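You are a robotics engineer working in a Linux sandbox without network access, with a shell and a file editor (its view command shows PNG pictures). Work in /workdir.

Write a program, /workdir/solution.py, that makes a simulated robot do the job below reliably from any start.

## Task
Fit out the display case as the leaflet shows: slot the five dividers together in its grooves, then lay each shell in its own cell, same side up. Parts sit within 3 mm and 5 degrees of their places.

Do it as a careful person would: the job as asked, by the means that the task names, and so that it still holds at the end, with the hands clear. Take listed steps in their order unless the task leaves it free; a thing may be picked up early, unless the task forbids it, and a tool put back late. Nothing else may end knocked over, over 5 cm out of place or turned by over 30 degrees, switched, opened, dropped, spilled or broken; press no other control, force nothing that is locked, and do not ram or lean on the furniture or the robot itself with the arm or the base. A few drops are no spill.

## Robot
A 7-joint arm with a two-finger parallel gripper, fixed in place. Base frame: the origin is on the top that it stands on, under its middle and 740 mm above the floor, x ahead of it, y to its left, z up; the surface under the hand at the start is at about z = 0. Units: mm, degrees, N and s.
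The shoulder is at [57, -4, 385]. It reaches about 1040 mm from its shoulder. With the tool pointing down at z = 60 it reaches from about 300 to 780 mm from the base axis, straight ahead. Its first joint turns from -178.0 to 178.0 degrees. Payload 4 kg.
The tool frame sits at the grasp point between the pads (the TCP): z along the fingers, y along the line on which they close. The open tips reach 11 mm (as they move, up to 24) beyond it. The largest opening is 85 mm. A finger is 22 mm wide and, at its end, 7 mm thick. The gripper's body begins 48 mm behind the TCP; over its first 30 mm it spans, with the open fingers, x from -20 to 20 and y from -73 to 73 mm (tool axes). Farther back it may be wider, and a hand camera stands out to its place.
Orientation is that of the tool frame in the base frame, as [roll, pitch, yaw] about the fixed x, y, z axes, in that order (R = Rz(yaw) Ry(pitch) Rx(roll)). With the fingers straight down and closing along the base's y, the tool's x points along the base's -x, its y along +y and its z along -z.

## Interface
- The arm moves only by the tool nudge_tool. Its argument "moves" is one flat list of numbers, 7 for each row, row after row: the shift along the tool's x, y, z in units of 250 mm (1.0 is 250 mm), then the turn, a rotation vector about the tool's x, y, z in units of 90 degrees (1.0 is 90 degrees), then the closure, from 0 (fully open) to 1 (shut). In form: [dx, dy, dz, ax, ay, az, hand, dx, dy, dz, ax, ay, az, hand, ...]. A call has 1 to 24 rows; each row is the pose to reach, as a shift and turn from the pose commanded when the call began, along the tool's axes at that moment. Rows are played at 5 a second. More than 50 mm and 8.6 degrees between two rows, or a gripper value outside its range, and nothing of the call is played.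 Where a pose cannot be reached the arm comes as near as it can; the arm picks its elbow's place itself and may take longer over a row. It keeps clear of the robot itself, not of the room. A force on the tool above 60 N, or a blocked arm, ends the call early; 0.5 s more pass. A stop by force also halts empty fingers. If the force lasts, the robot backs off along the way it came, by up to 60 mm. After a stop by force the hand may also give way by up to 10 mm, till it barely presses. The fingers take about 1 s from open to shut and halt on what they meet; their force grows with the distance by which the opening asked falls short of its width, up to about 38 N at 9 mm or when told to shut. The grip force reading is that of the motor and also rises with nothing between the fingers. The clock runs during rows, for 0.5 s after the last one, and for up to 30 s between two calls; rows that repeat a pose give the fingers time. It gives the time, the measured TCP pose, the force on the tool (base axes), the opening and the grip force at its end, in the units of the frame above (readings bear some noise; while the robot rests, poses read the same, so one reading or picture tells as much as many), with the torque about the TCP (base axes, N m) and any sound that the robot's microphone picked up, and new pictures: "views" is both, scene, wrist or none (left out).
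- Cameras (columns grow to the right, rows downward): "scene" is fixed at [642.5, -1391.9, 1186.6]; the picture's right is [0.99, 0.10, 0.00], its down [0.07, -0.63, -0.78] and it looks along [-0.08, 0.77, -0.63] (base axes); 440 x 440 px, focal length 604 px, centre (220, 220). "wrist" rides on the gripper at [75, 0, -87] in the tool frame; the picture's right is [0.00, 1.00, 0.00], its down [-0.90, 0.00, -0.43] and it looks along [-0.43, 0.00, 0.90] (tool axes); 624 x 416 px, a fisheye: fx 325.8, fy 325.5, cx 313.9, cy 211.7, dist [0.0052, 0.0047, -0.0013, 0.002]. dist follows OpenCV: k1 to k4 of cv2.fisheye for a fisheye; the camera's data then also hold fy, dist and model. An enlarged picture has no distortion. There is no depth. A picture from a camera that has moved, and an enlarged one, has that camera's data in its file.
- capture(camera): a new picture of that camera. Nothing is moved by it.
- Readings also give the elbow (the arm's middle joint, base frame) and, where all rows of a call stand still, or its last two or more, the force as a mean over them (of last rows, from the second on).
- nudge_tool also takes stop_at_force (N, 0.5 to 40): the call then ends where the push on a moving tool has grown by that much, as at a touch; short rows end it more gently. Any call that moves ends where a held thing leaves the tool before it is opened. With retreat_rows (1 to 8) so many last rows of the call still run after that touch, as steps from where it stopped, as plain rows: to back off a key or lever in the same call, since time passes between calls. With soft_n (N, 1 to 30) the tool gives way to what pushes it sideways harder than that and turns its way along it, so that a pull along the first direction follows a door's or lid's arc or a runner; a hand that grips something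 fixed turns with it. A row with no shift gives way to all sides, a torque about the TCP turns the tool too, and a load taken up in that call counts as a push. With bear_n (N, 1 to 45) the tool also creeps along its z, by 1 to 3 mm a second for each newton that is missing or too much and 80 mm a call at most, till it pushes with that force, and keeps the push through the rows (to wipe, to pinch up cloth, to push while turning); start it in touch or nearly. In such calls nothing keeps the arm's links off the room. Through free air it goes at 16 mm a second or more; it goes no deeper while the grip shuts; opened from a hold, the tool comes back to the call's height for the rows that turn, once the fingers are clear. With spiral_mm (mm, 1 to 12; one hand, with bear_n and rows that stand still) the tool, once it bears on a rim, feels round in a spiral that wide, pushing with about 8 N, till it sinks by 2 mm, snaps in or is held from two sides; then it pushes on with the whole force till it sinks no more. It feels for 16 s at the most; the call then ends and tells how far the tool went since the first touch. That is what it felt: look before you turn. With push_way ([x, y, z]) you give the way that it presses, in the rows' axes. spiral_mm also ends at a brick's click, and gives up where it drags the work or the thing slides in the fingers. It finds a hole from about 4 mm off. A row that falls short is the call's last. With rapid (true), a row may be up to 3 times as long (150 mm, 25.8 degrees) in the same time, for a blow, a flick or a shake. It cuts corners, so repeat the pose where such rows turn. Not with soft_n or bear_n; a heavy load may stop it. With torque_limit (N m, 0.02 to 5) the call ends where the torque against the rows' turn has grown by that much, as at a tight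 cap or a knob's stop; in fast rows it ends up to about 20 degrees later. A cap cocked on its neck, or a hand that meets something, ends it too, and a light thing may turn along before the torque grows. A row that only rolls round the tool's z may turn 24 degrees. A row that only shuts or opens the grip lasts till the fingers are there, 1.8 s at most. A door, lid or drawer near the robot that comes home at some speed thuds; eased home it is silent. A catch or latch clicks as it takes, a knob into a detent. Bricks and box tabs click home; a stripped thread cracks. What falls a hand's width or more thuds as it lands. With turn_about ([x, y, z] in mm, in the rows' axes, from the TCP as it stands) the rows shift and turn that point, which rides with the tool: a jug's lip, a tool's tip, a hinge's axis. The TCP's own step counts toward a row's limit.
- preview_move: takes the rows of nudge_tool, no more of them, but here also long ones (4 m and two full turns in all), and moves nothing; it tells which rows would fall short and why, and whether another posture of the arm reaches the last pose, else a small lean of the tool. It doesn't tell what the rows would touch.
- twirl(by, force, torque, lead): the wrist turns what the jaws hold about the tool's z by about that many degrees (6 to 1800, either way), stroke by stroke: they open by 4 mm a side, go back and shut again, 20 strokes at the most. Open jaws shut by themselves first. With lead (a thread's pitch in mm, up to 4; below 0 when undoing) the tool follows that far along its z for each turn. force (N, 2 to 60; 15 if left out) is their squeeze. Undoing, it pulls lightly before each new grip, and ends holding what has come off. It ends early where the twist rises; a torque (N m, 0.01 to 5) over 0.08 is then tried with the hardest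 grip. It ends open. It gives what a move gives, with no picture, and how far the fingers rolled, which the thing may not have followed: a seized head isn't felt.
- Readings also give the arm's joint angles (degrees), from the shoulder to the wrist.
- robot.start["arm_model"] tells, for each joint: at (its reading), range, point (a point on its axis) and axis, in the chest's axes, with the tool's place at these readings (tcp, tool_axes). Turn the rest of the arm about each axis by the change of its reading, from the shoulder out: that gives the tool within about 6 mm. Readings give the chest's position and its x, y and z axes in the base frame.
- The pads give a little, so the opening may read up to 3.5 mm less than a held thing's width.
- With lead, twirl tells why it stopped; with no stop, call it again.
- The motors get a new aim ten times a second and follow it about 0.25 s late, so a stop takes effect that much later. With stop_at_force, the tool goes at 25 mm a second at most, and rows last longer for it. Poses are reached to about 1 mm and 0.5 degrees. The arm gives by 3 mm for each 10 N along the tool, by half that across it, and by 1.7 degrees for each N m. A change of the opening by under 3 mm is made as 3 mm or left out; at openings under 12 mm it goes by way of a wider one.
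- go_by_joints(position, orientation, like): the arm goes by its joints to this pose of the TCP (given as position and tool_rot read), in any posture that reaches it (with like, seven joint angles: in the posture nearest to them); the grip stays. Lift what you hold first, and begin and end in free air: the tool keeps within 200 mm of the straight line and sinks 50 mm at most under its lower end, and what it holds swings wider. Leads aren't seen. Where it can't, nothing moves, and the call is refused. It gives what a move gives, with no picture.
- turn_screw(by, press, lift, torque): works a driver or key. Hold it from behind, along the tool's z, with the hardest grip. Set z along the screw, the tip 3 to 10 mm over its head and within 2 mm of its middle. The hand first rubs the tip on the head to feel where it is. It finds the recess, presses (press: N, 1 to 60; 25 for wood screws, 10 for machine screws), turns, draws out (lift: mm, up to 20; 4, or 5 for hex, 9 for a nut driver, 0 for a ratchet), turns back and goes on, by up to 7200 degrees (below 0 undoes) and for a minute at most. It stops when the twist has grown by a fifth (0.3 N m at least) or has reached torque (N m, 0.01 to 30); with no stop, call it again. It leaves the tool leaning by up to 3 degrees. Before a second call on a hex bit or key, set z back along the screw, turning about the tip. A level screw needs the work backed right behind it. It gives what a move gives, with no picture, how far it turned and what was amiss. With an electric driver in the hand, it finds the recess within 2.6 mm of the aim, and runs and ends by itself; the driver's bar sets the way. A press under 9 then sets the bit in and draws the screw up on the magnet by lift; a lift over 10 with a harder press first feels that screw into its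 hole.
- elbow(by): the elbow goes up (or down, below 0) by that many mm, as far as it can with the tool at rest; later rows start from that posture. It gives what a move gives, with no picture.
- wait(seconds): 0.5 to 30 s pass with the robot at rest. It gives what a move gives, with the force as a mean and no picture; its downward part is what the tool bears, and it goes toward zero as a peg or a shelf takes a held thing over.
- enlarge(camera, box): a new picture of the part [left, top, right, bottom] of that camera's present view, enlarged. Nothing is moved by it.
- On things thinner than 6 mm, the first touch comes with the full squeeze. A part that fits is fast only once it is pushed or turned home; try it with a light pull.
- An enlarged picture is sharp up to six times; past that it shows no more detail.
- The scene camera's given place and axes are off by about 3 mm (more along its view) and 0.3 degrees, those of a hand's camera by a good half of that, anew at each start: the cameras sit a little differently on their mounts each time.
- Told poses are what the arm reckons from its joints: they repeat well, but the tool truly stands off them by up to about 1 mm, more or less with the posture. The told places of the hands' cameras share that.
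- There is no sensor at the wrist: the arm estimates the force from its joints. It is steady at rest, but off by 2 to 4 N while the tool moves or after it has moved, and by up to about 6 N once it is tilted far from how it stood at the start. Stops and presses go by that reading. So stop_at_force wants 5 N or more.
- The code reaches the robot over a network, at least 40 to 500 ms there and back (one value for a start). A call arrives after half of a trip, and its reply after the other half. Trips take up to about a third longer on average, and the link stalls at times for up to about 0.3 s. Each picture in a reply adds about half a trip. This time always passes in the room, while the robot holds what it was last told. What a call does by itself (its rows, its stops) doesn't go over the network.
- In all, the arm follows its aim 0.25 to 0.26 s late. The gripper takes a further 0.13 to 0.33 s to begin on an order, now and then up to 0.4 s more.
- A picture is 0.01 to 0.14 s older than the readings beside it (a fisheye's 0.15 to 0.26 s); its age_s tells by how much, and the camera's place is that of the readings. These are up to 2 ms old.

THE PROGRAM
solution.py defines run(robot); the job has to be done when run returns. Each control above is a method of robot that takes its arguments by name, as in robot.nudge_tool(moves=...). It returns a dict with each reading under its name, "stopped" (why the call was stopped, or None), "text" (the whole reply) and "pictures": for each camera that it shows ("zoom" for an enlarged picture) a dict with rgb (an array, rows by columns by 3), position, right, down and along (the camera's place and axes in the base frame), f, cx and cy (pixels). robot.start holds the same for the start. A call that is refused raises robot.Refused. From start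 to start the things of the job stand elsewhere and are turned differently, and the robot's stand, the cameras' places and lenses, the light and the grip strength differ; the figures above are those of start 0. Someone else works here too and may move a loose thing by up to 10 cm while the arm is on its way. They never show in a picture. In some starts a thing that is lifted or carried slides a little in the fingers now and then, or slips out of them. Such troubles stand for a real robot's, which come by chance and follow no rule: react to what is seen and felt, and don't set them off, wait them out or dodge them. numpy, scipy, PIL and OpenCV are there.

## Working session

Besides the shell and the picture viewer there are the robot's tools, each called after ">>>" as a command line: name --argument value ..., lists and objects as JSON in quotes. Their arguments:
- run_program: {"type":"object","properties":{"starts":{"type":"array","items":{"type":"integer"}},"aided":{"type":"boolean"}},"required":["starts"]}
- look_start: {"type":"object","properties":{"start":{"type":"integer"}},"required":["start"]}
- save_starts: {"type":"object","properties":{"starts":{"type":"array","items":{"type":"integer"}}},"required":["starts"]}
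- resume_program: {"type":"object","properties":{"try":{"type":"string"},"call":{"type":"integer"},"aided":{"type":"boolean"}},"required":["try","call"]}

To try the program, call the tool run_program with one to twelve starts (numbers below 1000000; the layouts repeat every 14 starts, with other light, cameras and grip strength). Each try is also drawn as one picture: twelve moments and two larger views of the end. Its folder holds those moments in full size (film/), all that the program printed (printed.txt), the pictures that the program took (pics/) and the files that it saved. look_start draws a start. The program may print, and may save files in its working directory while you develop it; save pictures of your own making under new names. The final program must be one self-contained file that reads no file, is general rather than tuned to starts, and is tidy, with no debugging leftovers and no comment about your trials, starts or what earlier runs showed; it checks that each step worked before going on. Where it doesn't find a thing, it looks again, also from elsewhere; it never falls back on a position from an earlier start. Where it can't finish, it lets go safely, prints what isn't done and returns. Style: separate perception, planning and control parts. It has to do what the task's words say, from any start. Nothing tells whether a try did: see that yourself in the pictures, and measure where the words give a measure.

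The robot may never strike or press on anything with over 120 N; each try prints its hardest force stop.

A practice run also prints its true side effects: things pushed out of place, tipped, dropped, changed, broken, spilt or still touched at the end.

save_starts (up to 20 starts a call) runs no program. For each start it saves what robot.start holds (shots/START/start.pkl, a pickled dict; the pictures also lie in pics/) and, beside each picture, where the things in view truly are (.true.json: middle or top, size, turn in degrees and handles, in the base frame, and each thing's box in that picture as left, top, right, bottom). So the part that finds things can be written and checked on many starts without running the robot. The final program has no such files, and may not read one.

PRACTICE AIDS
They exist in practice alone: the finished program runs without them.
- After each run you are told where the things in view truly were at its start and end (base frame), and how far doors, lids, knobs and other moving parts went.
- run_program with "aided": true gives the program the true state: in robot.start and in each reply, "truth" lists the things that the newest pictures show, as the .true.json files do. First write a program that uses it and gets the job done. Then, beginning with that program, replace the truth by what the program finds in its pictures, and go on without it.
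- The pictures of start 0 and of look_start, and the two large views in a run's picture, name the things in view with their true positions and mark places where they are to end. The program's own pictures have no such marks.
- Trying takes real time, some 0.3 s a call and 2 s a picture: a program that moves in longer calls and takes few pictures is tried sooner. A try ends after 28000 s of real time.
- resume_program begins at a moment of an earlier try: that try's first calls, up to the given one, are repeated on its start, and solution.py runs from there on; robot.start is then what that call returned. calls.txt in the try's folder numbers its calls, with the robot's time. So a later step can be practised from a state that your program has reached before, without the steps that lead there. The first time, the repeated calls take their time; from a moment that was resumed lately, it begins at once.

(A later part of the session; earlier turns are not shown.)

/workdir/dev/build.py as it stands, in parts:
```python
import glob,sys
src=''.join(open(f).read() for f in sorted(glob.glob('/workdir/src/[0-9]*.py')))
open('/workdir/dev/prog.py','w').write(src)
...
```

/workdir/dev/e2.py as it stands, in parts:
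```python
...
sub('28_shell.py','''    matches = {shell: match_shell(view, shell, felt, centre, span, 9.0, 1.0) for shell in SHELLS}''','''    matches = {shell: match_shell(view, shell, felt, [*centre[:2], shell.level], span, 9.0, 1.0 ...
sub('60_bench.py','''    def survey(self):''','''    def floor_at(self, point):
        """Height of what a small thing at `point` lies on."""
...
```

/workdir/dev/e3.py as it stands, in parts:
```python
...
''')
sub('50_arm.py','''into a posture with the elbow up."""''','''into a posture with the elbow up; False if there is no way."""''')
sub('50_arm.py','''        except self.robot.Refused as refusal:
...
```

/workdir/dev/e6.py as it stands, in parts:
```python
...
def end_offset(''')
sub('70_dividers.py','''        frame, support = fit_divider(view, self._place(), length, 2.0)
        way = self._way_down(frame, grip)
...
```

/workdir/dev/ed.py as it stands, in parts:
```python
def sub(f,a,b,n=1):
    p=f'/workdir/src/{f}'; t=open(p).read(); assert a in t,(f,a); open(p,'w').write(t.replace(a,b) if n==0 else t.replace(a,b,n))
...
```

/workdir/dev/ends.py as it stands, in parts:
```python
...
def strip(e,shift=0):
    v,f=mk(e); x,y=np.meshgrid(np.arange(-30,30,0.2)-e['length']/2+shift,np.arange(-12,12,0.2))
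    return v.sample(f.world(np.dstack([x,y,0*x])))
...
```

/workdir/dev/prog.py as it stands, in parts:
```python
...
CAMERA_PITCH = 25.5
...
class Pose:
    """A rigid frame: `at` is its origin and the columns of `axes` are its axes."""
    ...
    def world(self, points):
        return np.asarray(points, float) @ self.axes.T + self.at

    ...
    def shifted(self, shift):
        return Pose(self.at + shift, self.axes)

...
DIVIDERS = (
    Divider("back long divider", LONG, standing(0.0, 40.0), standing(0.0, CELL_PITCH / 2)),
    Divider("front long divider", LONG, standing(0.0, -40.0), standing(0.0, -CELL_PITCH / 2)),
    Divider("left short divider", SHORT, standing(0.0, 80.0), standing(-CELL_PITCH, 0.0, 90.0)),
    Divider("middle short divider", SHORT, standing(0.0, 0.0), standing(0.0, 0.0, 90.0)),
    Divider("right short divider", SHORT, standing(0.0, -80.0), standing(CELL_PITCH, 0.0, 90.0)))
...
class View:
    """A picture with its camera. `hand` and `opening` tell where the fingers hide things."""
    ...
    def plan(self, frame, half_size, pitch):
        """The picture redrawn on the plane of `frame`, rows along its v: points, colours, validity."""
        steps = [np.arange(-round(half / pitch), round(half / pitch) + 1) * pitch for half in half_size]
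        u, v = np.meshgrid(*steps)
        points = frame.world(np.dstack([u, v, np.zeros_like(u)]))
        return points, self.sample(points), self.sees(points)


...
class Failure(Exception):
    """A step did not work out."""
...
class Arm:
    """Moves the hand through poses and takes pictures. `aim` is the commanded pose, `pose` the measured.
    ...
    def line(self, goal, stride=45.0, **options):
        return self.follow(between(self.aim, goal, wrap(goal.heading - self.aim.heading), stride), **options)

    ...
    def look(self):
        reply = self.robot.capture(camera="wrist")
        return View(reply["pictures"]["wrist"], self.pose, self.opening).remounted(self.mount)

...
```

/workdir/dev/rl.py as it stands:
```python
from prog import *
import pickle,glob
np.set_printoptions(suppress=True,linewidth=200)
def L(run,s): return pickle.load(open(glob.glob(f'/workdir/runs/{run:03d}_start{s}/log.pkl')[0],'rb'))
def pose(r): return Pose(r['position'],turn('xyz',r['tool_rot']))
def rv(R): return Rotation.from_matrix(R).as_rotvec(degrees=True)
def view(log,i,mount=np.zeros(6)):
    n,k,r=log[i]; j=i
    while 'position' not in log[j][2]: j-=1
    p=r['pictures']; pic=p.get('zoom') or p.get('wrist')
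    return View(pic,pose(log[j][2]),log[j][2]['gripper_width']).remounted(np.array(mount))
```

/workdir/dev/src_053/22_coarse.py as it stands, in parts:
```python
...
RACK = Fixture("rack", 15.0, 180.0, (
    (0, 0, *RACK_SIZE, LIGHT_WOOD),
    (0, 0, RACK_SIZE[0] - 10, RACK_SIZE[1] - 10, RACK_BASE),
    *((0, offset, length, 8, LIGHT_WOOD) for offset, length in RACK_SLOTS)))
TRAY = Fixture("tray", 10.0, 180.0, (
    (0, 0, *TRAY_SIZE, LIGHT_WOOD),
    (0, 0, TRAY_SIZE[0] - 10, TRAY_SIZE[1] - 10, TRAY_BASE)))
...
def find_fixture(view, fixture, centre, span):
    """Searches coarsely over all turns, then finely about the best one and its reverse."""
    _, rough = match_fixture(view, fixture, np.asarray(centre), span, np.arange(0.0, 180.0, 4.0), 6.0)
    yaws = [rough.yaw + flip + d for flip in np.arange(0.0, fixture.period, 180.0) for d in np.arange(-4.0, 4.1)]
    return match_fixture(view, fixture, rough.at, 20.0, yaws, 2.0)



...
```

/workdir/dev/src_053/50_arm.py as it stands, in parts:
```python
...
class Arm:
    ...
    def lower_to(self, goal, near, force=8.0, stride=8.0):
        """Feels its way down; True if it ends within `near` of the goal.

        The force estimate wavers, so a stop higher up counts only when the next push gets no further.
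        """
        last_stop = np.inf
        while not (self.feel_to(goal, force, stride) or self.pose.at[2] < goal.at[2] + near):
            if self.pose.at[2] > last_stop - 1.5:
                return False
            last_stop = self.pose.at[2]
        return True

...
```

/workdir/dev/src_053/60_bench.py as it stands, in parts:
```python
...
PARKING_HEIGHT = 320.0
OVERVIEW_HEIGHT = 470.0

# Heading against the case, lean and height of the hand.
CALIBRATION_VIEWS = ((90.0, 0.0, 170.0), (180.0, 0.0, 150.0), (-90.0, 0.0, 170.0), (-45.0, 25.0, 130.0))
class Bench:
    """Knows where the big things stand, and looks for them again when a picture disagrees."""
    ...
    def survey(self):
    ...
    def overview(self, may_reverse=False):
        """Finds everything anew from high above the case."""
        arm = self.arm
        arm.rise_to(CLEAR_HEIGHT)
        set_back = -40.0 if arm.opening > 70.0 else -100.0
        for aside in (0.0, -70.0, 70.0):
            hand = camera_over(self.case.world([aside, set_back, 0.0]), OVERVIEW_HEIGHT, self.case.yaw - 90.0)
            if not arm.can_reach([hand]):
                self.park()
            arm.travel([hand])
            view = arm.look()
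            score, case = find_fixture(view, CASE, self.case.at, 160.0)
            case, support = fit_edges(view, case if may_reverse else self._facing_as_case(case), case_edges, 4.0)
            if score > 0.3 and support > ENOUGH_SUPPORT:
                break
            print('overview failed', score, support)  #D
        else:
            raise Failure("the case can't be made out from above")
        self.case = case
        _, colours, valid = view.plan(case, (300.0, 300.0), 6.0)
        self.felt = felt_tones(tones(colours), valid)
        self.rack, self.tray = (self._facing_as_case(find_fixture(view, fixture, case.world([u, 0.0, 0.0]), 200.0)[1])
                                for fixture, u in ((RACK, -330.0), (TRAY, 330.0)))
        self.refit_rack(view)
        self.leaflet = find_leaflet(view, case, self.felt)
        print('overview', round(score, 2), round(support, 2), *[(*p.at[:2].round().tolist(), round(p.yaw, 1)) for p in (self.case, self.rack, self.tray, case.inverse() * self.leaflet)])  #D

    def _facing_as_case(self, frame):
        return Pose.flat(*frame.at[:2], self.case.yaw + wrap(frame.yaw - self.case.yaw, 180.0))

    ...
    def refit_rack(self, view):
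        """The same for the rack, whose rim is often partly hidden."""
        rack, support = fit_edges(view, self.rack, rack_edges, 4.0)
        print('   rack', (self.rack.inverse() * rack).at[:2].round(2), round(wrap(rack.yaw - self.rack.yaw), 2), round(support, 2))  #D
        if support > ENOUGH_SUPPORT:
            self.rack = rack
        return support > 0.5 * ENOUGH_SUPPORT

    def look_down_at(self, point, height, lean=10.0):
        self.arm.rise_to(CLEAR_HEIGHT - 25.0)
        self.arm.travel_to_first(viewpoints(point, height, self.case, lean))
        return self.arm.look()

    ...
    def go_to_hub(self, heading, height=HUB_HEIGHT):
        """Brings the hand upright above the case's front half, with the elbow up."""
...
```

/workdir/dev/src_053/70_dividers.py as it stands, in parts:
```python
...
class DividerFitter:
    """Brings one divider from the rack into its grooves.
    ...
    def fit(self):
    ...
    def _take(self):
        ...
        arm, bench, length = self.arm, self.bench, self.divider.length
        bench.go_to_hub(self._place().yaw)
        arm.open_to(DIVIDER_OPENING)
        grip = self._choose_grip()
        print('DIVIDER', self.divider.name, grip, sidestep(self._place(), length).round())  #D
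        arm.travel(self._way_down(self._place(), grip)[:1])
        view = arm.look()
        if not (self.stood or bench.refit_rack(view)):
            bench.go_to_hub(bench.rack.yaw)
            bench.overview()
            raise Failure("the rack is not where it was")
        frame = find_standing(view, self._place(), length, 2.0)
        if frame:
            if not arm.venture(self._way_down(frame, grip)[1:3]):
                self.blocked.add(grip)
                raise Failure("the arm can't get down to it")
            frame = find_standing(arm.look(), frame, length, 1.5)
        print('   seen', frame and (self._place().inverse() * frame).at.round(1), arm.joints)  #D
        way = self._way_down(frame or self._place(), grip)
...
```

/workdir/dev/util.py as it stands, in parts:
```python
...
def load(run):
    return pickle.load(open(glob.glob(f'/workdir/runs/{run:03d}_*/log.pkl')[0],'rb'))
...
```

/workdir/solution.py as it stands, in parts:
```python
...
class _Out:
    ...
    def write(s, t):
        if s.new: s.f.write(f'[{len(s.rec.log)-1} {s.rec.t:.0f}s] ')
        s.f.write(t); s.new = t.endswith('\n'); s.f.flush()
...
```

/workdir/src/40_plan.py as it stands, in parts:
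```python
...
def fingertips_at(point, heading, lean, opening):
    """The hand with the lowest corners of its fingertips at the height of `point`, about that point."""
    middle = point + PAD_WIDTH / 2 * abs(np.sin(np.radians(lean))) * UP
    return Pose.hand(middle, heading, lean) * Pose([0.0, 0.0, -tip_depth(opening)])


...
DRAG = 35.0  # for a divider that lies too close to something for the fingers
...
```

```bash
cd /workdir/dev; python3 - <<'EOF'
from rl import *
log=L(53,611)
for j in range(420,428):
    n,k,r=log[j]
    if 'gripper_width' in r: print(j,n,r['time_s'],r['position'],r['gripper_width'],r['wrist_force'],{a:b for a,b in k.items() if a!='moves'})
EOF
cat ../src/22_coarse.py ../src/24_edges.py ../src/26_divider.py ../src/27_stray.py | grep -v '#D$'
```

```text
420 elbow 555.9 [519.4, -243.5, 91.6] 25.2 [-1.6, -0.3, 0.1] {'by': 150.0}
422 nudge_tool 557.5 [519.4, -243.5, 91.6] 36.0 [-1.6, -0.3, 0.1] {'views': 'none'}
423 nudge_tool 558.9 [564.0, -279.8, 60.5] 36.0 [-0.8, -0.9, -1.2] {'views': 'none'}
424 nudge_tool 560.4 [564.5, -279.3, 48.8] 36.0 [-0.9, -0.6, -1.4] {'views': 'none', 'stop_at_force': 8.0}
425 nudge_tool 561.4 [564.1, -279.8, 47.8] 36.0 [-0.5, -0.2, -0.6] {'views': 'none', 'stop_at_force': 8.0}
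426 nudge_tool 562.6 [564.2, -279.5, 100.4] 36.0 [0.0, -1.1, -1.1] {'views': 'none'}

# ---------------------------------------------------------------------------------------------
# Perception: finding the case, the rack, the tray and the leaflet
# ---------------------------------------------------------------------------------------------

# Tones against those of the table's felt.
DARK_WOOD, LIGHT_WOOD = (0.55, -0.25, 0.15), (0.40, -0.30, 0.70)
LINING, RACK_BASE, TRAY_BASE = (0.20, 0.03, 0.65), (0.35, -0.05, -0.40), (0.17, 0.13, 0.22)
PAPER = (0.20, 0.05, 0.90)
TONE_WEIGHTS = np.array([1.0, 0.7, 0.3], np.float32)


@dataclass(frozen=True)
class Fixture:
    """How a thing looks from above: rectangles (u, v, size along u, size along v, tones)."""
    name: str
    height: float
    period: float
    patches: tuple

    def painted(self, pitch):
        half = [round((max(abs(p[i]) + p[i + 2] / 2 for p in self.patches) + 10.0) / pitch) for i in (0, 1)]
        u, v = np.meshgrid(*[np.arange(-n, n + 1) * pitch for n in half])
        picture = np.zeros(u.shape + (3,), np.float32)
        for mid_u, mid_v, size_u, size_v, tone in self.patches:
            cover = (np.clip((size_u / 2 - np.abs(u - mid_u)) / pitch + 0.5, 0, 1)
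                     * np.clip((size_v / 2 - np.abs(v - mid_v)) / pitch + 0.5, 0, 1))[..., None]
            picture += (cover * (tone - picture)).astype(np.float32)
        return picture


CASE = Fixture("case", 20.0, 360.0, (
    (0, 0, 2 * CASE_OUTSIDE[0], 2 * CASE_OUTSIDE[1], DARK_WOOD),
    (0, FRONT_PANEL[1] + 6, 2 * FRONT_PANEL[0], 12, DARK_WOOD),
    (0, 0, 2 * CASE_INSIDE[0], 2 * CASE_INSIDE[1], LINING)))
RACK = Fixture("rack", 15.0, 180.0, (
    (0, 0, *RACK_SIZE, LIGHT_WOOD),
    (0, 0, RACK_SIZE[0] - 10, RACK_SIZE[1] - 10, RACK_BASE),
    *((0, offset, length, 8, LIGHT_WOOD) for offset, length in RACK_SLOTS)))
TRAY = Fixture("tray", 10.0, 180.0, (
    (0, 0, *TRAY_SIZE, LIGHT_WOOD),
    (0, 0, TRAY_SIZE[0] - 10, TRAY_SIZE[1] - 10, TRAY_BASE)))


def felt_tones(picture, valid):
    """Tones of the felt: the greener half of what is seen."""
    seen = picture[valid]
    return np.median(seen[seen[:, 0] <= np.median(seen[:, 0])], axis=0)


def match_fixture(view, fixture, centre, span, yaws, pitch):
    """Best match of the fixture within `span` of `centre`: its correlation and its frame."""
    model = cv2.GaussianBlur(fixture.painted(pitch), (0, 0), 1.0) * TONE_WEIGHTS
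    half_model = np.array(model.shape[1::-1]) // 2
    radius = span + np.hypot(*half_model) * pitch
    points, colours, valid = view.plan(Pose([*centre[:2], fixture.height]), (radius, radius), pitch)
    if valid.sum() < 100:
        return 0.0, Pose.flat(*centre[:2], 0.0)
    picture = tones(colours)
    picture = np.clip(picture - felt_tones(picture, valid), -1.0, 1.0) * valid[..., None]
    picture = cv2.GaussianBlur(picture.astype(np.float32), (0, 0), 1.0) * TONE_WEIGHTS
    middle, size = picture.shape[0] // 2, 2 * (half_model + int(span / pitch)) + 1
    best = (-1.0, None)
    for yaw in yaws:
        spin = turn("z", yaw)[:2, :2]
        warp = np.column_stack([spin, middle - spin @ (size // 2)])
        turned = cv2.warpAffine(picture, warp, tuple(map(int, size)), flags=cv2.INTER_LINEAR | cv2.WARP_INVERSE_MAP)
        _, score, _, place = cv2.minMaxLoc(cv2.matchTemplate(turned, model, cv2.TM_CCOEFF_NORMED))
        if score > best[0]:
            at = centre[:2] + spin @ (place + half_model - size // 2) * pitch
            best = (score, Pose.flat(*at, yaw))
    return best


def find_fixture(view, fixture, centre, span):
    """Searches coarsely over all turns, then finely about the best one and its reverse."""
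    _, rough = match_fixture(view, fixture, np.asarray(centre), span, np.arange(0.0, 180.0, 4.0), 6.0)
    yaws = [rough.yaw + flip + d for flip in np.arange(0.0, fixture.period, 180.0) for d in np.arange(-4.0, 4.1)]
    return match_fixture(view, fixture, rough.at, 20.0, yaws, 2.0)



def find_leaflet(view, case, felt):
    """The leaflet's frame: on its foot edge, with y pointing into it. Unseen, it counts as close behind the case."""
    points, colours, valid = view.plan(case * Pose([0.0, 250.0, 0.0]), (400.0, 140.0), 2.0)
    paper = valid & np.all(np.abs(tones(colours) - felt - PAPER) < (0.17, 0.17, 0.45), axis=-1)
    paper = cv2.morphologyEx(paper.astype(np.uint8), cv2.MORPH_OPEN, np.ones((3, 3)))
    count, labels, stats, _ = cv2.connectedComponentsWithStats(paper)
    foot = Pose([0.0, 145.0, 0.0])
    if count > 1:
        sheet = case.local(points[labels == 1 + stats[1:, cv2.CC_STAT_AREA].argmax()])[:, :2].astype(np.float32)
        corners = cv2.approxPolyDP(cv2.convexHull(sheet), 6.0, True)[:, 0]
        sides = np.roll(corners, -1, axis=0) - corners
        front = sides[:, 0].argmax()
        if sides[front, 0] > 250.0:
            foot = Pose.flat(*corners[front], bearing(sides[front]))
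    return case * foot * Pose(np.zeros(3), turn("x", -LEAFLET_LEAN))

# ---------------------------------------------------------------------------------------------
# Perception: fitting edges
# ---------------------------------------------------------------------------------------------

LEAVING_DARK_WOOD = (-1.0, 1.0, 0.0)
LEAVING_LIGHT_WOOD = (-1.0, -0.3, 1.0)
LEAVING_GLARE = (-0.5, -0.5, 0.0)
ANY_CHANGE_OF_TONE = (0.0, 0.0, 0.0)
DEEP_SHADOW = 70.0
ENOUGH_SUPPORT = 0.38
MOUNT_SPREAD = np.array([1.7, 1.7, 2.5, 0.2, 0.2, 0.2])


def edge(start, end, normal, contrast, spacing=6.0):
    """Rows of samples along a level edge: point, normal, colour weights and half a sample's length."""
    start, end = np.array(start, float), np.array(end, float)
    length = np.linalg.norm(end - start)
    count = max(1, round(length / spacing))
    points = start + (np.arange(count)[:, None] + 0.5) / count * (end - start)
    return np.hstack([points, np.tile([*normal, 0.0, *contrast, 0.4 * length / count], (count, 1))])


def vertex(before, peak, after):
    """Where the parabola through three samples peaks, in steps from the middle one."""
    return 0.5 * (after - before) / np.maximum(2 * peak - before - after, 1e-6)


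class Trace:
    """Where a view shows the edge samples of a thing expected at `frame`."""

    def __init__(self, view, frame, samples, reach, held=False):
        points, normals = frame.world(samples[:, :3]), samples[:, 3:6] @ frame.axes.T
        margin = min(reach, 3.0) * normals
        seen = view.sees(points + margin, held) & view.sees(points - margin, held)
        self.view, self.sought, self.found = view, samples[seen], np.zeros(seen.sum(), bool)
        self.samples, self.rays, self.pixel = np.zeros((0, 10)), np.zeros((0, 3)), np.zeros(0)
        if seen.any():
            self._search(frame, points[seen], normals[seen], reach)

    def _search(self, frame, points, normals, reach):
        pixel = self.view.footprint(points)
        step = max(np.median(pixel) / 2, 0.1)
        count = int(reach / step) + 1
        across = np.arange(-count - 6, count + 7) * step
        along = np.cross(frame.axes[:, 2], normals) * self.sought[:, 9:]
        lines = points[:, None] + across[:, None] * normals[:, None]
        colours = np.mean([self.view.sample(lines + t * along[:, None]) for t in np.linspace(-1, 1, 7)], axis=0)
        change, shading = (gaussian_filter1d(values, 2.0, axis=1, order=1)[:, 6:-6]
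                           for values in (colours, tones(colours) * (200.0, 200.0, 60.0)))
        slope = np.where(self.sought[:, None, 6:9].any(axis=-1),
                         np.einsum("nkc,nc->nk", change, self.sought[:, 6:9]), np.linalg.norm(shading, axis=-1))
        rows, best = np.arange(len(points)), slope[:, 1:-1].argmax(1) + 1
        before, peak, after = (slope[rows, best + d] for d in (-1, 0, 1))
        offset = (best - count + vertex(before, peak, after)) * step
        self.found = (peak > 0.6) & (peak >= before) & (peak >= after)
        self.samples, self.pixel = self.sought[self.found], np.maximum(pixel[self.found], 0.25)
        self.rays = self.view.camera.local((points + offset[:, None] * normals)[self.found])

    def misfit(self, frame, camera=None):
        """Distance of each traced point from its edge, in pixels, were the thing at `frame`."""
        camera = frame.inverse() * (camera or self.view.camera)
        rays = self.rays @ camera.axes.T
        hits = camera.at + rays * ((self.samples[:, 2] - camera.at[2]) / rays[:, 2])[:, None]
        return np.sum((hits - self.samples[:, :3]) * self.samples[:, 3:6], axis=1) / self.pixel

    def agreeing(self, frame, pixels=1.5):
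        """Which of the visible samples agree with `frame`."""
        mask = self.found.copy()
        mask[self.found] = np.abs(self.misfit(frame)) < pixels
        return mask

    def support(self, frame, pixels=1.5):
        return self.agreeing(frame, pixels).sum() / max(len(self.sought), 1)

    def support_both_ways(self, frame):
        """The share of agreeing samples along the axis where it is least; those lost in shadow don't count."""
        agreeing = self.agreeing(frame)
        if not agreeing.any():
            return 0.0
        lit = self.view.sample(frame.world(self.sought[None, :, :3]))[0].max(axis=-1) > DEEP_SHADOW
        axes = np.abs(self.sought[:, 3:5])
        return np.min((agreeing @ axes + 2.0) / ((agreeing | lit) @ axes + 4.0)) * min(1.0, agreeing.sum() / 40)


def solve(misfit, spread, start=None):
    """Robust least squares for parameters that scatter about zero by `spread`."""
    spread = np.asarray(spread, float)
    values = np.zeros(len(spread)) if start is None else np.array(start, float)
    for _ in range(10):
        errors = misfit(values)
        if len(errors) == 0:
            break
        slopes = np.column_stack([(misfit(values + 1e-3 * unit) - errors) / 1e-3 for unit in np.eye(len(values))])
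        weights = 1.0 / (1.0 + (errors / max(1.0, 3.0 * np.median(np.abs(errors)))) ** 2) ** 2
        normal = slopes.T @ (slopes * weights[:, None]) + np.diag(spread ** -2)
        values -= np.linalg.solve(normal, slopes.T @ (weights * errors) + values / spread ** 2)
    return values


def case_edges(eye):
    """Outlines of the case's walls as a camera at `eye` (case frame) sees them.

    An inner face that shows as a thin strip is left out, since its foot can't be told from its top.
    """
    (out_u, out_v), rows = CASE_OUTSIDE, []
    for side in (-1, 1):
        z = CASE_RIM if side * eye[0] < out_u else 0.0
        rows.append(edge((side * out_u, -95, z), (side * out_u, 95, z), (side, 0), LEAVING_DARK_WOOD))
        for out, half in (((side, 0), (0, 80)), ((0, side), (110, 0))):
            middle = np.multiply(out, CASE_INSIDE)
            strip = (middle - eye[:2]) @ out * (CASE_RIM - FLOOR) / (eye[2] - CASE_RIM)
            if not 0.0 < strip < 4.0:
                z = FLOOR if strip > 0.0 else CASE_RIM
                rows.append(edge((*(middle - half), z), (*(middle + half), z), np.negative(out), LEAVING_DARK_WOOD))
    z = CASE_RIM if eye[1] < out_v else 0.0
    rows.append(edge((-125, out_v, z), (125, out_v, z), (0, 1), LEAVING_DARK_WOOD))
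    _, front, top = FRONT_PANEL
    z = top if eye[1] > front else 0.0
    rows.append(edge((-125, front, z), (125, front, z), (0, -1), LEAVING_DARK_WOOD))
    return np.vstack(rows)


def rack_edges(eye):
    """Outlines of the rack's rim as a camera at `eye` (rack frame) sees them."""
    rows = []
    for out, across in (([1, 0], [0, 1]), ([-1, 0], [0, 1]), ([0, 1], [1, 0]), ([0, -1], [1, 0])):
        out, half = np.array(out), np.multiply(across, RACK_SIZE) / 2 - np.multiply(across, 10.0)
        outer = out * RACK_SIZE / 2
        inner = outer - RIM_WIDTH * out
        z = RIM_TOP if (eye[:2] - outer) @ out < 0 else 0.0
        rows.append(edge((*(outer - half), z), (*(outer + half), z), out, LEAVING_LIGHT_WOOD))
        z = FLOOR if (eye[:2] - inner) @ out < 0 else RIM_TOP
        rows.append(edge((*(inner - half), z), (*(inner + half), z), -out, LEAVING_LIGHT_WOOD))
    return np.vstack(rows)


def fit_edges(view, frame, edges, doubt, held=False):
    """Refines the frame of the case or the rack, which may be off by `doubt`; gives it and its support.

    The height is fitted too, though not kept: an error in it would make opposite walls disagree.
    """
    samples, values = edges(frame.local(view.camera.at)), np.zeros(4)
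    for reach in [r for r in (12.0, 6.0, 3.0) if r <= 3.0 * doubt] + [2.0, 1.5]:
        trace = Trace(view, frame * Pose.flat(*values), samples, reach, held)
        values = solve(lambda v: trace.misfit(frame * Pose.flat(*v)), [doubt, doubt, doubt / 2, 0.7], values)
    return frame * Pose.flat(*values[:3]), trace.support_both_ways(frame * Pose.flat(*values))


def fit_mount(views, case):
    """How the hand camera sits on its mount, from views of the case under different headings.

    Gives the mount, the case's frame and the support in the view that agrees least.
    """
    def cameras(values):
        slips = values[9:].reshape(-1, 3)
        return [view.remounted(values[3:9]).camera.shifted(slip) for view, slip in zip(views, slips)]

    def misfits(values):
        frame = case * Pose.flat(*values[:3])
        return [trace.misfit(frame, camera) for trace, camera in zip(traces, cameras(values))]

    spread = np.concatenate([[5.0, 5.0, 2.0], MOUNT_SPREAD, np.full(3 * len(views), 0.3)])
    values = np.zeros(len(spread))
    for reach in (9.0, 4.0, 2.0):
        frame = case * Pose.flat(*values[:3])
        traces = [Trace(view.remounted(values[3:9]), frame, case_edges(frame.local(view.camera.at)), reach)
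                  for view in views]
        values = solve(lambda v: np.concatenate(misfits(v)), spread, values)
    support = min(np.sum(np.abs(errors) < 1.5) / max(len(trace.sought), 1)
                  for trace, errors in zip(traces, misfits(values)))
    return values[3:9], case * Pose.flat(*values[:3]), support


# ---------------------------------------------------------------------------------------------
# Perception: dividers (frame: origin in the middle of the top face, x along it)
# ---------------------------------------------------------------------------------------------

def divider_sides(length, eye, contrast):
    """Outlines of a standing divider as a camera at `eye` (its own frame) sees them."""
    rows, half = [], length / 2 - 2.0
    for sign in (-1, 1):
        side = sign * DIVIDER_THICKNESS / 2
        z = 0.0 if sign * (eye[1] - side) < 0 else -DIVIDER_HEIGHT
        rows.append(edge((-half, side, z), (half, side, z), (0, sign), contrast, 4.0))
    return np.vstack(rows)


def fit_divider(view, divider, length, doubt, contrast):
    """Refines a divider's frame sideways and in yaw; gives the frame and its support."""
    values = np.zeros(2)
    for reach in [r for r in (12.0, 4.0) if r <= 3.0 * doubt] + [1.5, 1.0]:
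        frame = divider * Pose.flat(0, *values)
        trace = Trace(view, frame, divider_sides(length, frame.local(view.camera.at), contrast), reach)
        values = solve(lambda v: trace.misfit(divider * Pose.flat(0, *v)), [doubt, doubt / 2], values)
    divider = divider * Pose.flat(0, *values)
    return divider, trace.support(divider) * min(1.0, len(trace.sought) / 20)


def find_standing(view, divider, length, doubt):
    """The frame of a divider that stands about at `divider`, else None. Strong light may wash out its colour."""
    for contrast, enough in ((LEAVING_LIGHT_WOOD, 0.8), (LEAVING_GLARE, 0.65), (LEAVING_LIGHT_WOOD, 0.5)):
        frame, support = fit_divider(view, divider, length, doubt, contrast)
        if support > enough:
            return frame
    return None


def end_offset(view, divider, length, reach):
    """How far along itself the divider lies from its frame, by its -x end; None if that is not clearly seen.

    Up to the end, the divider's line looks like what lies beside it; from there on it looks like the divider.
    """
    step, probe = 0.1, 30
    offsets = np.arange(-reach, reach + 6.0, step)
    x, y = np.meshgrid(offsets - length / 2, [-1.0, 0.0, 1.0, -4.5, 4.5])
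    points = divider.world(np.dstack([x, y, np.zeros_like(x)]))
    colours = view.sample(points)
    on_line = colours[:3].mean(0)
    beside = on_line.clip(colours[3:].min(0), colours[3:].max(0))
    wood = np.median(on_line[offsets > reach], axis=0)
    unlike_wood, unlike_beside = (np.linalg.norm(on_line - other, axis=-1) for other in (wood, beside))
    votes = np.clip((unlike_wood - unlike_beside) / 70.0, -1.0, 1.0) * view.sees(points[1])
    end = np.cumsum(votes).argmax() + 1
    clarity = min(votes[:end][-probe:].sum(), -votes[end:][:probe].sum()) / probe
    return float(offsets[end] - step / 2) if clarity > 0.65 else None


# ---------------------------------------------------------------------------------------------
# Perception: a divider that has fallen or been moved
# ---------------------------------------------------------------------------------------------

STRAY_LEVEL = 15.0
OVEREXPOSED = 248.0
FELT_SPREAD = (0.09, 0.12, 0.9)
MOUNTING_PLATE = Block(Pose([0.0, 0.0, PLATE_TOP]), (*2 * PLATE_CORNER, 21.0), False)


def pale_wood(picture, reddest):
    """From 1 where the tones, against the felt's, are those of a divider to -1 where they are not."""
    red, blue, light = np.moveaxis(picture, -1, 0)
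    margins = [0.15 * (light - 0.75) - blue - 0.055, reddest - red, red - 0.08, light + 0.4]
    wood = np.clip(np.min(margins, axis=0) / 0.04, -1.0, 1.0).astype(np.float32)
    return cv2.morphologyEx(wood, cv2.MORPH_OPEN, np.ones((3, 3)))


def glare(picture, burnt):
    """Where the tones, against the felt's, show something narrow so bright that its colour is washed out."""
    red, blue, light = np.moveaxis(picture, -1, 0)
    bright = (light > 0.65) & (blue < 0.11) & ((red > 0.06) | burnt)
    return cv2.morphologyEx(bright.astype(np.uint8), cv2.MORPH_TOPHAT, np.ones((33, 33))) > 0


def ridges(picture):
    """Where the tones show a bright line as narrow as a divider's top; that stands out even on the case's floor."""
    light = picture[..., 2].astype(np.float32)
    return (light > 0.65) & (cv2.morphologyEx(light, cv2.MORPH_TOPHAT, np.ones((13, 13))) > 0.1)


def bare_felt(view, felt):
    """Points where the view shows the felt, a little away from other things and from the table's wooden border."""
    points, colours, valid = view.plan(Pose([*view.camera.at[:2], 0.0]), (700.0, 700.0), 4.0)
    is_felt = valid & np.all(np.abs(tones(colours) - felt) < FELT_SPREAD, axis=-1)
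    return points[cv2.erode(is_felt.astype(np.uint8), np.ones((5, 5))) > 0]


class WoodMap:
    """A view redrawn on a level plane in millimetre steps: 1 for pale wood, -1 for none, 0 where it can't tell."""

    def __init__(self, view, plane, half_size, felt, leaflet, known):
        self.plane, self.eye, self.middle = plane, plane.local(view.camera.at), np.round(half_size)
        points, colours, valid = view.plan(plane, half_size, 1.0)
        self.values = np.zeros(valid.shape, np.float32)
        picture, burnt = tones(colours) - felt, colours[..., 1] > OVEREXPOSED
        pale, dark = ([block.corners for block in known if block.pale == kind] for kind in (True, False))
        on_dark = self._cover([MOUNTING_PLATE.corners, *dark])
        wood = pale_wood(picture, np.where(on_dark, 0.37, 0.48))
        wood = np.where(on_dark | burnt, wood.clip(0.0), wood)
        wood[glare(picture, burnt) & ~self._cover([MOUNTING_PLATE.corners, np.vstack(dark)])] = 1.0
        wood[ridges(picture) & ~on_dark] = 1.0
        on_table = self._cover([np.vstack([bare_felt(view, felt), *pale, *dark])])
        valid &= on_table & ~self._cover(pale) & (leaflet.local(points)[..., 1] < -22.0)
        self.values[valid] = wood[valid]
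        self.running_sum = np.cumsum(self.values, axis=0)

    def _cover(self, bodies):
        covered = np.zeros(self.values.shape, np.uint8)
        for corners in bodies:
            cv2.fillConvexPoly(covered, self.outline(corners).round().astype(np.int32), 1)
        return cv2.dilate(covered, np.ones((5, 5))) > 0

    def places(self, points):
        """Columns and rows at which these points show."""
        rays = self.plane.local(points) - self.eye
        return (self.eye[:2] - rays[:, :2] * self.eye[2] / rays[:, 2:] + self.middle).astype(np.float32)

    def outline(self, corners):
        return cv2.convexHull(self.places(corners))[:, 0]

    def total(self, block):
        """Sum of the values within the block's outline."""
        corners = self.outline(block.corners)
        sides = np.roll(corners, -1, axis=0) - corners
        points = corners[:, None] + sides[:, None] * np.arange(0.005, 1.0, 0.01, dtype=np.float32)[:, None]
        sums = cv2.remap(self.running_sum, points[..., 0], points[..., 1] - 0.5, cv2.INTER_LINEAR,
                         borderMode=cv2.BORDER_REPLICATE)
        return float(-sums.mean(axis=1) @ sides[:, 0])


def find_bar(wood, length, span):
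    """The level frame of the best bar of unexplained wood within `span` of the map's middle; None if there is none."""
    half = np.array([span + length / 2, span + DIVIDER_HEIGHT]).astype(int)
    best, frame = 1.2 * length, None
    for yaw in np.arange(-90.0, 90.0, 1.5):
        spin = turn("z", yaw)[:2, :2]
        turned = cv2.warpAffine(wood.values, np.column_stack([spin, wood.middle - spin @ half]),
                                tuple(map(int, 2 * half + 1)), flags=cv2.INTER_LINEAR | cv2.WARP_INVERSE_MAP)
        for width in (7, 21):
            sums = cv2.matchTemplate(turned, np.ones((width, int(length) | 1), np.float32), cv2.TM_CCORR)
            _, total, _, place = cv2.minMaxLoc(sums)
            if total > best:
                at = spin @ (place - np.array(sums.shape[::-1]) // 2)
                best, frame = total, wood.plane * Pose.flat(*at, yaw)
    return frame


def fit_stray(maps, divider):
    """The divider's frame, in any posture, from maps that lie along it; None if they don't show it."""
    def frame_at(values):
        return maps[0].plane * Pose(values[:3], turn("ZYX", values[3:])) * MIDDLE.inverse()

    def misfit(values):
        block, askew = divider.block(frame_at(values)), np.sin(np.radians(2.0 * values[5])) ** 2
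        return 3.0 * divider.length * askew - sum(wood.total(block) for wood in maps)

    bounds = [(-30, 30), (-16, 16), (1.0 - STRAY_LEVEL, 55.0 - STRAY_LEVEL), (-5, 5), (-18, 18), (-120, 120)]
    result = differential_evolution(misfit, bounds, tol=1e-3, seed=0, polish=False)
    frame = frame_at(result.x)
    return frame if sorted(wood.total(divider.block(frame)) for wood in maps)[-2] >= 2.5 * divider.length else None


def match_notches(maps, divider, frame):
    """A flat divider's frame, turned and shifted to agree with its notches, and whether they showed clearly."""
    sides = [[side * Pose([shift, 0.0, 0.0]) for shift in range(-24, 25)] for side in (frame, rolled(frame, 180.0))]
    evidence = np.array([[notch_evidence(maps, divider, each) for each in side] for side in sides])
    side, shift = np.unravel_index(evidence.argmax(), evidence.shape)
    return sides[side][shift], evidence.max() > 1.5 * evidence[1 - side].max() + 20.0


def notch_evidence(maps, divider, frame):
    """How much less wood the maps show at the notches of a flat divider than next to them."""
    def wood_at(points):
        patches = [Block(frame * Pose(point + 4.0 * UP), (4.0, 0.0, 8.0)) for point in points]
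        return sum(wood.total(patch) for wood, patch in product(maps, patches))

    beside = np.array([7.0, 0.0, 0.0])
    return (wood_at(divider.notches + beside) + wood_at(divider.notches - beside)) / 2 - wood_at(divider.notches)
```

```bash
cd /workdir/dev; cat > q24.py <<'EOF'
from rl import *
import collections
tot=0;F=[]
for f in sorted(glob.glob('/workdir/runs/053_start*/log.pkl')+glob.glob('/workdir/runs/048_start*/log.pkl')):
    log=pickle.load(open(f,'rb'))
    for j in range(1,len(log)-1):
        n,k,r=log[j]
        if 'stop_at_force' in k and isinstance(r,dict):
            tot+=1
            if r['stopped'] and 'changed' in r['stopped']:
                n2,k2,r2=log[j+1]
                if k2.get('stop_at_force')==k['stop_at_force']:
                    dz=r['position'][2]-r2['position'][2]
                    F.append((f.split('/')[3],j,k['stop_at_force'],r['position'][2],r['wrist_force'][2],round(dz,1),r2['wrist_force'][2],bool(r2['stopped']),r['gripper_width']))
print(tot,len(F))
print('went on', sorted(x[4] for x in F if x[5]>1.5))
for x in F:
    if x[5]<=1.5: print(x)
EOF
python3 q24.py | head -50
```

```text
1364 20
went on [-1.1, -0.6, 0.2, 1.2, 1.3]
('048_start594', 235, 8.0, 48.1, -0.2, 1.0, -1.3, True, 0.0)
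('048_start594', 954, 8.0, 25.8, 2.3, 0.0, 2.7, True, 23.7)
('048_start594', 2822, 8.0, 50.2, 4.2, 0.1, 4.0, True, 23.2)
('048_start594', 2846, 8.0, 48.1, 1.3, 1.1, 2.4, True, 21.6)
('048_start595', 136, 10.0, 43.7, 3.7, 0.0, 2.1, True, 4.9)
('048_start595', 837, 6.0, 38.8, 1.6, 0.0, 5.5, False, 20.5)
('048_start598', 167, 10.0, 59.0, 0.9, 0.1, 0.6, True, 5.2)
('048_start598', 238, 10.0, 56.9, -0.7, 1.5, 4.9, False, 4.7)
('048_start598', 259, 15.0, 61.1, 3.0, 0.1, 2.3, True, 0.0)
('048_start598', 263, 15.0, 67.0, 2.2, -0.1, 2.0, True, 0.0)
('048_start599', 959, 6.0, 36.9, 1.6, 0.0, 5.8, False, 21.3)
('053_start608', 301, 20.0, 43.0, 1.5, 0.0, 1.2, True, 4.9)
('053_start608', 528, 6.0, 38.6, 1.4, 0.0, 1.0, True, 19.9)
('053_start609', 48, 10.0, 42.9, 1.6, 0.1, 1.3, True, 4.8)
('053_start611', 424, 8.0, 48.8, -1.4, 1.0, -0.6, True, 36.0)
```

```bash
cd /workdir/dev; cat > e9.py <<'EOF'
from ed import *
import re,glob
sub('50_arm.py','''so a stop higher up counts only when the next push gets no further.''','''so a stop higher up counts only when a firm push after it gets no further.''')
sub('50_arm.py','''            if self.pose.at[2] > last_stop - 1.5:
                return False
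            last_stop = self.pose.at[2]
''','''            if self.pose.at[2] > last_stop - 0.7:
                return False
            last_stop, force = self.pose.at[2], max(force, 10.0)
''')
for i,f in enumerate(sorted(glob.glob('/workdir/src/[0-9]*.py'))):
    t=open(f).read().strip('\n')
    t=re.sub(r'\n{4,}','\n\n\n',t)
    open(f,'w').write(('\n\n' if i else '')+t+'\n')
EOF
python3 e9.py; python3 build.py clean; cd ..; awk 'length>120{print FILENAME": "FNR": "$0}' solution.py; wc solution.py; grep -n "print(" solution.py; python3 - <<'EOF'
import ast,re,collections
src=open('/workdir/solution.py').read(); t=ast.parse(src)
loads=collections.Counter()
for n in ast.walk(t):
    if isinstance(n,ast.Name) and isinstance(n.ctx,ast.Load): loads[n.id]+=1
    if isinstance(n,ast.Attribute) and isinstance(n.ctx,ast.Load): loads[n.attr]+=1
for n in ast.walk(t):
    if isinstance(n,(ast.FunctionDef,ast.ClassDef)) and not loads[n.name] and not n.name.startswith('__'): print('unused def',n.name)
    if isinstance(n,ast.Attribute) and isinstance(n.ctx,ast.Store) and not loads[n.attr]: print('unused attr',n.attr)
    if isinstance(n,(ast.Import,ast.ImportFrom)):
        for a in n.names:
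            if not loads[a.asname or a.name]: print('unused import',a.name)
for n in t.body:
    if isinstance(n,ast.Assign):
        for x in ast.walk(n):
            if isinstance(x,ast.Name) and isinstance(x.ctx,ast.Store) and not loads[x.id]: print('unused const',x.id)
for f in ast.walk(t):
    if isinstance(f,ast.FunctionDef):
        l={n.id for n in ast.walk(f) if isinstance(n,ast.Name) and isinstance(n.ctx,ast.Load)}
        s={n.id for n in ast.walk(f) if isinstance(n,ast.Name) and isinstance(n.ctx,ast.Store)}|{a.arg for a in f.args.args}
        u=s-l-{'_','self'}
        if u: print(f.name,u)
print(len(re.findall(r'\n{4,}',src)), [l for l in src.split('\n') if l!=l.rstrip()])
EOF
sed -n 100,150p src/40_plan.py
```

```text
solution.py: 1209:         hand = fingertips_at(line.world([place, 0.0, height / 2]) + shift * width / (4 * DRAG), line.yaw + heading, 0, 0)
  2459  13938 118824 solution.py
399:    def footprint(self, points):
565:        pixel = self.view.footprint(points)
1549:        middle, half = view.pixels(point), radius / view.footprint(point)
1603:                print(f"survey: {failure}")
1768:                print(f"{self.divider.name}: {failure}")
2083:            print(f"pressing the crossings: {failure}")
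2173:        print(f"{shell.name}: {failure}")
2186:            print(f"looking again: {failure}")
2454:        print(f"giving up: {failure}")
2459:    print("not done: " + ", ".join(undone) if undone else "done")
match_fixture {'points'}
0 []


def divider_grip(frame, place, lean):
    """Away from the middle the fingers stay above the rack's clips."""
    depth = 16.0 if abs(place) < 40.0 else 13.0
    return fingertips_at(frame.world([place, 0.0, -depth]), frame.yaw, lean, DIVIDER_THICKNESS)


def sidestep(frame, length):
    """The shortest level shift that takes a divider well out from under the robot's mounting plate."""
    points = frame.world(segment((-length / 2, 0.0, 0.0), (length / 2, 0.0, 0.0)))
    shifts = (size * direction(angle) for size in np.arange(0.0, 800.0, 5.0) for angle in (0.0, 45.0, 90.0))
    return next(shift for shift in shifts if (np.abs(points + shift)[:, :2] > PLATE_CORNER + 35.0).any(axis=1).all())


def way_down(hand, frame, length, draw):
    """Hand poses from high above a divider down to `hand`; backward, they lift it and `draw` it along a little."""
    drawn = draw * direction(hand.heading)
    aside = hand.shifted(drawn + sidestep(frame.shifted(drawn), length))
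    return [aside.raised(ABOVE_ALL), aside.raised(ABOVE_CLIPS + 6.0), hand.shifted(drawn).raised(ABOVE_CLIPS), hand]


def squared_in_jaws(hold):
    """A divider's frame in the hand once the jaws have pressed flat on its faces or on its edges."""
    middle = hold * MIDDLE
    along = middle.axes[:, 0] * [1, 0, 1]
    along /= np.linalg.norm(along)
    across = np.array([[0.0, 1.0, 0.0], np.cross(along, [0.0, 1.0, 0.0])])
    face = max([*across, *-across], key=lambda axis: axis @ middle.axes[:, 1])
    return Pose(middle.at * [1, 0, 1], np.column_stack([along, face, np.cross(along, face)])) * MIDDLE.inverse()


def centre_line(frame):
    """A frame in the middle of a divider in any posture, with y level, and its width and height in that frame."""
    line = Pose((frame * MIDDLE).at, turn("ZY", [frame.yaw, -frame.lean]))
    return line, *np.abs(line.axes.T @ frame.axes)[1:, 1:] @ (DIVIDER_THICKNESS, DIVIDER_HEIGHT)


def stray_grips(frame, length, leaflet, obstacles):
    """Grips from above on a divider in any posture, as (hand, opening), the best first."""
    line, width, height = centre_line(frame)
    depth = 3.0 if is_upright(frame) else height / 2 + 3.0
    beside = obstacles[np.abs(line.local(obstacles)[:, 1]) > width / 2 - 3.0]
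    places = np.linspace(14.0 - length / 2, length / 2 - 14.0, 29)
    choices = sorted(product(places, (0.0, 15.0, 30.0, 45.0)), key=lambda each: abs(each[0]) + 2.0 * each[1])
    for least_gap, (place, lean) in product((5.0, 1.75), choices):
        grip = fingertips_at(np.array([place, 0.0, -depth]), 0.0, lean, width)
        for hand in sorted((line * grip, line * END_FOR_END * grip), key=lambda h: abs(last_joint(h))):
            if is_comfortable(hand) and clear_of_leaflet(hand, leaflet):
                opening = room_to_open(hand, width, beside)
                if opening and opening >= width + 2 * least_gap:
```

```bash
cd /workdir/dev; cat > e9.py <<'EOF'
from ed import *
sub('22_coarse.py','''    points, colours, valid = view.plan(Pose([*centre[:2], fixture.height])''','''    _, colours, valid = view.plan(Pose([*centre[:2], fixture.height])''')
sub('40_plan.py','''        hand = fingertips_at(line.world([place, 0.0, height / 2]) + shift * width / (4 * DRAG), line.yaw + heading, 0, 0)
''','''        point = line.world([place, 0.0, height / 2]) + shift * width / (4 * DRAG)
        hand = fingertips_at(point, line.yaw + heading, 0.0, 0.0)
''')
EOF
python3 e9.py; python3 build.py clean; cat > q25.py <<'EOF'
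from rl import *
import re,time
for d in sorted(glob.glob('/workdir/runs/053_start*')+glob.glob('/workdir/runs/048_start*')+glob.glob('/workdir/runs/038_start*')):
    try: log=pickle.load(open(d+'/log.pkl','rb'))
    except Exception: continue
    l=[x for x in open(d+'/out.txt') if 'overview 0' in x][0]; i=int(l[1:].split()[0])
    P=[eval(x) for x in re.findall(r'\(.*?\)',l)]
    v=view(log,i); sc=View(log[1][2]['pictures']['scene']) if 'pictures' in log[1][2] and 'scene' in log[1][2]['pictures'] else View([r for n,k,r in log if k.get('camera')=='scene'][0]['pictures']['scene'])
    o=[]
    for fx,p in ((RACK,P[1]),(TRAY,P[2])):
        t=time.time(); s,f=find_fixture(v,fx,np.array(P[0]),500.); s2,f2=find_fixture(sc,fx,[300.,0.],650.)
        o.append(f'{fx.name} ov {s:.2f} {np.hypot(*(f.at[:2]-p[:2])):.0f} scene {s2:.2f} {np.hypot(*(f2.at[:2]-p[:2])):.0f}')
    print(d[-3:],*o,round(time.time()-t,1))
EOF
python3 q25.py
```

```text
593 rack ov 0.73 3 scene 0.66 9 tray ov 0.34 2 scene 0.39 12 0.6
594 rack ov 0.71 6 scene 0.39 22 tray ov 0.40 1 scene 0.41 12 0.6
595 rack ov 0.69 3 scene 0.28 575 tray ov 0.34 0 scene 0.38 13 0.6
597 rack ov 0.69 3 scene 0.48 16 tray ov 0.31 0 scene 0.41 7 0.6
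598 rack ov 0.77 5 scene 0.65 15 tray ov 0.39 270 scene 0.37 12 0.5
599 rack ov 0.77 4 scene 0.40 23 tray ov 0.37 1 scene 0.30 10 0.5
601 rack ov 0.67 4 scene 0.44 59 tray ov 0.37 1 scene 0.44 3 0.5
602 rack ov 0.76 4 scene 0.56 5 tray ov 0.35 1 scene 0.45 9 0.6
603 rack ov 0.75 6 scene 0.42 12 tray ov 0.37 1 scene 0.38 4 0.6
604 rack ov 0.67 4 scene 0.46 21 tray ov 0.35 2 scene 0.33 17 0.6
605 rack ov 0.73 5 scene 0.64 7 tray ov 0.33 1 scene 0.45 6 0.6
606 rack ov 0.72 3 scene 0.51 8 tray ov 0.40 2 scene 0.39 9 0.6
607 rack ov 0.74 4 scene 0.55 6 tray ov 0.39 1 scene 0.36 2 0.6
608 rack ov 0.70 5 scene 0.56 8 tray ov 0.36 2 scene 0.45 15 0.6
609 rack ov 0.72 4 scene 0.47 2 tray ov 0.37 581 scene 0.42 4 0.6
610 rack ov 0.74 6 scene 0.55 7 tray ov 0.40 2 scene 0.42 5 0.6
611 rack ov 0.74 5 scene 0.47 9 tray ov 0.35 1 scene 0.44 7 0.6
612 rack ov 0.74 3 scene 0.49 21 tray ov 0.35 0 scene 0.41 5 0.6
```

```bash
cd /workdir/dev; cat > e9.py <<'EOF'
from ed import *
sub('70_dividers.py','''            bench.go_to_hub(bench.rack.yaw)
            bench.overview()
            raise Failure("the rack is not''','''            bench.find_rack()
            raise Failure("the rack is not''')
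sub('60_bench.py','''    def look_down_at(self''','''    def find_rack(self):
        """Looks for the rack from above the case, then from above the table beside and before it."""
        self.go_to_hub(self.rack.yaw)
        self.overview()
        seen = self.refit_rack(self.arm.look())
        for centre in self.case.world([[-BESIDE_CASE, 0.0, 0.0], [-BESIDE_CASE / 2, -200.0, 0.0]]):
            if seen:
                break
            view = self.look_down_at(centre, 400.0, CAMERA_PITCH)
            self.rack = self._facing_as_case(find_fixture(view, RACK, centre, 250.0)[1])
            seen = self.refit_rack(view)

    def look_down_at(self''')
sub('60_bench.py','((RACK, -330.0), (TRAY, 330.0))','((RACK, -BESIDE_CASE), (TRAY, BESIDE_CASE))')
sub('60_bench.py','''OVERVIEW_HEIGHT = 470.0
''','''OVERVIEW_HEIGHT = 470.0
BESIDE_CASE = 330.0  # the rack and the tray are sought round about this far to either side
''')
EOF
python3 e9.py; cat > exp5.py <<'EOF'

_n=[0]; _rr=Bench.refit_rack
def _rr1(self,view):
    _n[0]+=1; ok=_rr(self,view)
    if 2<=_n[0]<=5 or 8<=_n[0]<=10: self.rack=self.rack.shifted(np.array([30.,20,0])); print('FAKE'); return False
    return ok
Bench.refit_rack=_rr1
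def _run(robot):
    bench = Bench(Arm(robot)); bench.survey()
    for d in DIVIDERS[:3]: print(DividerFitter(bench,d).fit())
EOF
python3 build.py harness exp5
```

```text
(no output)
```

>>> run_program --starts '[609,610]' --aided true

```text
start 609: the program ran to its end; ended at 242 s after 190 calls; force stops 0; side effects: none; picture: runs/054_start609/film.png
truly, at the start (base frame, mm): display case middle [386.0, 284.0, 20.0], turned 0.0 degrees; long divider middle [80.0, 263.0, 19.0], turned 3.0 degrees; long divider middle [76.0, 343.0, 19.0], turned 3.0 degrees; short divider middle [81.0, 223.0, 19.0], turned 3.0 degrees; short divider middle [78.0, 303.0, 19.0], turned 3.0 degrees; short divider middle [74.0, 383.0, 19.0], turned 3.0 degrees; scallop shell middle [660.0, 326.0, 16.0], turned 74.0 degrees; cockle shell middle [724.0, 202.0, 19.0], turned 89.0 degrees; mussel shell middle [596.0, 388.0, 16.0], turned 98.0 degrees; clam shell middle [660.0, 264.0, 16.0], turned 113.0 degrees; whelk shell middle [724.0, 388.0, 18.0], turned 72.0 degrees; snail shell middle [596.0, 202.0, 19.0], turned 65.0 degrees; turret shell middle [724.0, 264.0, 16.0], turned 100.0 degrees; periwinkle shell middle [660.0, 388.0, 18.0], turned 85.0 degrees; urchin shell middle [596.0, 264.0, 18.0], turned 76.0 degrees; tiger cowrie shell middle [724.0, 326.0, 18.0], turned 111.0 degrees
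truly, at the end (base frame, mm): display case middle [386.0, 284.0, 20.0], turned 0.0 degrees; long divider middle [386.0, 268.0, 19.0], turned 0.0 degrees; long divider middle [386.0, 330.0, 19.0], turned 0.0 degrees; short divider middle [81.0, 223.0, 19.0], turned 3.0 degrees; short divider middle [78.0, 303.0, 19.0], turned 3.0 degrees; short divider middle [325.0, 299.0, 19.0], turned 90.0 degrees; scallop shell middle [660.0, 326.0, 16.0], turned 74.0 degrees; cockle shell middle [724.0, 202.0, 19.0], turned 89.0 degrees; mussel shell middle [596.0, 388.0, 16.0], turned 98.0 degrees; clam shell middle [660.0, 264.0, 16.0], turned 113.0 degrees; whelk shell middle [724.0, 388.0, 18.0], turned 72.0 degrees; snail shell middle [596.0, 202.0, 19.0], turned 65.0 degrees; turret shell middle [724.0, 264.0, 16.0], turned 100.0 degrees; periwinkle shell middle [660.0, 388.0, 18.0], turned 85.0 degrees; urchin shell middle [596.0, 264.0, 18.0], turned 76.0 degrees; tiger cowrie shell middle [724.0, 326.0, 18.0], turned 111.0 degrees
[190 242s]    seated True
[190 242s] True

start 610: the program ran to its end; ended at 205 s after 154 calls; force stops 0; side effects: none; picture: runs/054_start610/film.png
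truly, at the start (base frame, mm): display case middle [480.0, -86.0, 20.0], turned -45.0 degrees; long divider middle [219.0, 115.0, 19.0], turned -28.0 degrees; long divider middle [257.0, 186.0, 19.0], turned -28.0 degrees; short divider middle [200.0, 80.0, 19.0], turned -28.0 degrees; short divider middle [238.0, 151.0, 19.0], turned -28.0 degrees; short divider middle [276.0, 221.0, 19.0], turned -28.0 degrees; scallop shell middle [697.0, -236.0, 16.0], turned 29.0 degrees; cockle shell middle [655.0, -369.0, 19.0], turned 44.0 degrees; mussel shell middle [696.0, -147.0, 16.0], turned 53.0 degrees; clam shell middle [654.0, -280.0, 16.0], turned 68.0 degrees; whelk shell middle [786.0, -238.0, 18.0], turned 27.0 degrees; snail shell middle [564.0, -279.0, 19.0], turned 20.0 degrees; turret shell middle [699.0, -325.0, 16.0], turned 55.0 degrees; periwinkle shell middle [741.0, -193.0, 18.0], turned 40.0 degrees; urchin shell middle [608.0, -235.0, 18.0], turned 31.0 degrees; tiger cowrie shell middle [743.0, -282.0, 18.0], turned 66.0 degrees
truly, at the end (base frame, mm): display case middle [480.0, -86.0, 20.0], turned -45.0 degrees; long divider middle [468.0, -97.0, 19.0], turned -45.0 degrees; long divider middle [512.0, -54.0, 19.0], turned -45.0 degrees; short divider middle [200.0, 80.0, 19.0], turned -28.0 degrees; short divider middle [238.0, 151.0, 19.0], turned -28.0 degrees; short divider middle [447.0, -32.0, 19.0], turned 45.0 degrees; scallop shell middle [697.0, -236.0, 16.0], turned 29.0 degrees; cockle shell middle [655.0, -369.0, 19.0], turned 44.0 degrees; mussel shell middle [696.0, -147.0, 16.0], turned 53.0 degrees; clam shell middle [654.0, -280.0, 16.0], turned 68.0 degrees; whelk shell middle [786.0, -238.0, 18.0], turned 27.0 degrees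; snail shell middle [564.0, -279.0, 19.0], turned 20.0 degrees; turret shell middle [699.0, -325.0, 16.0], turned 55.0 degrees; periwinkle shell middle [741.0, -193.0, 18.0], turned 40.0 degrees; urchin shell middle [608.0, -235.0, 18.0], turned 31.0 degrees; tiger cowrie shell middle [743.0, -282.0, 18.0], turned 66.0 degrees
[154 205s]    seated True
[154 205s] True
```

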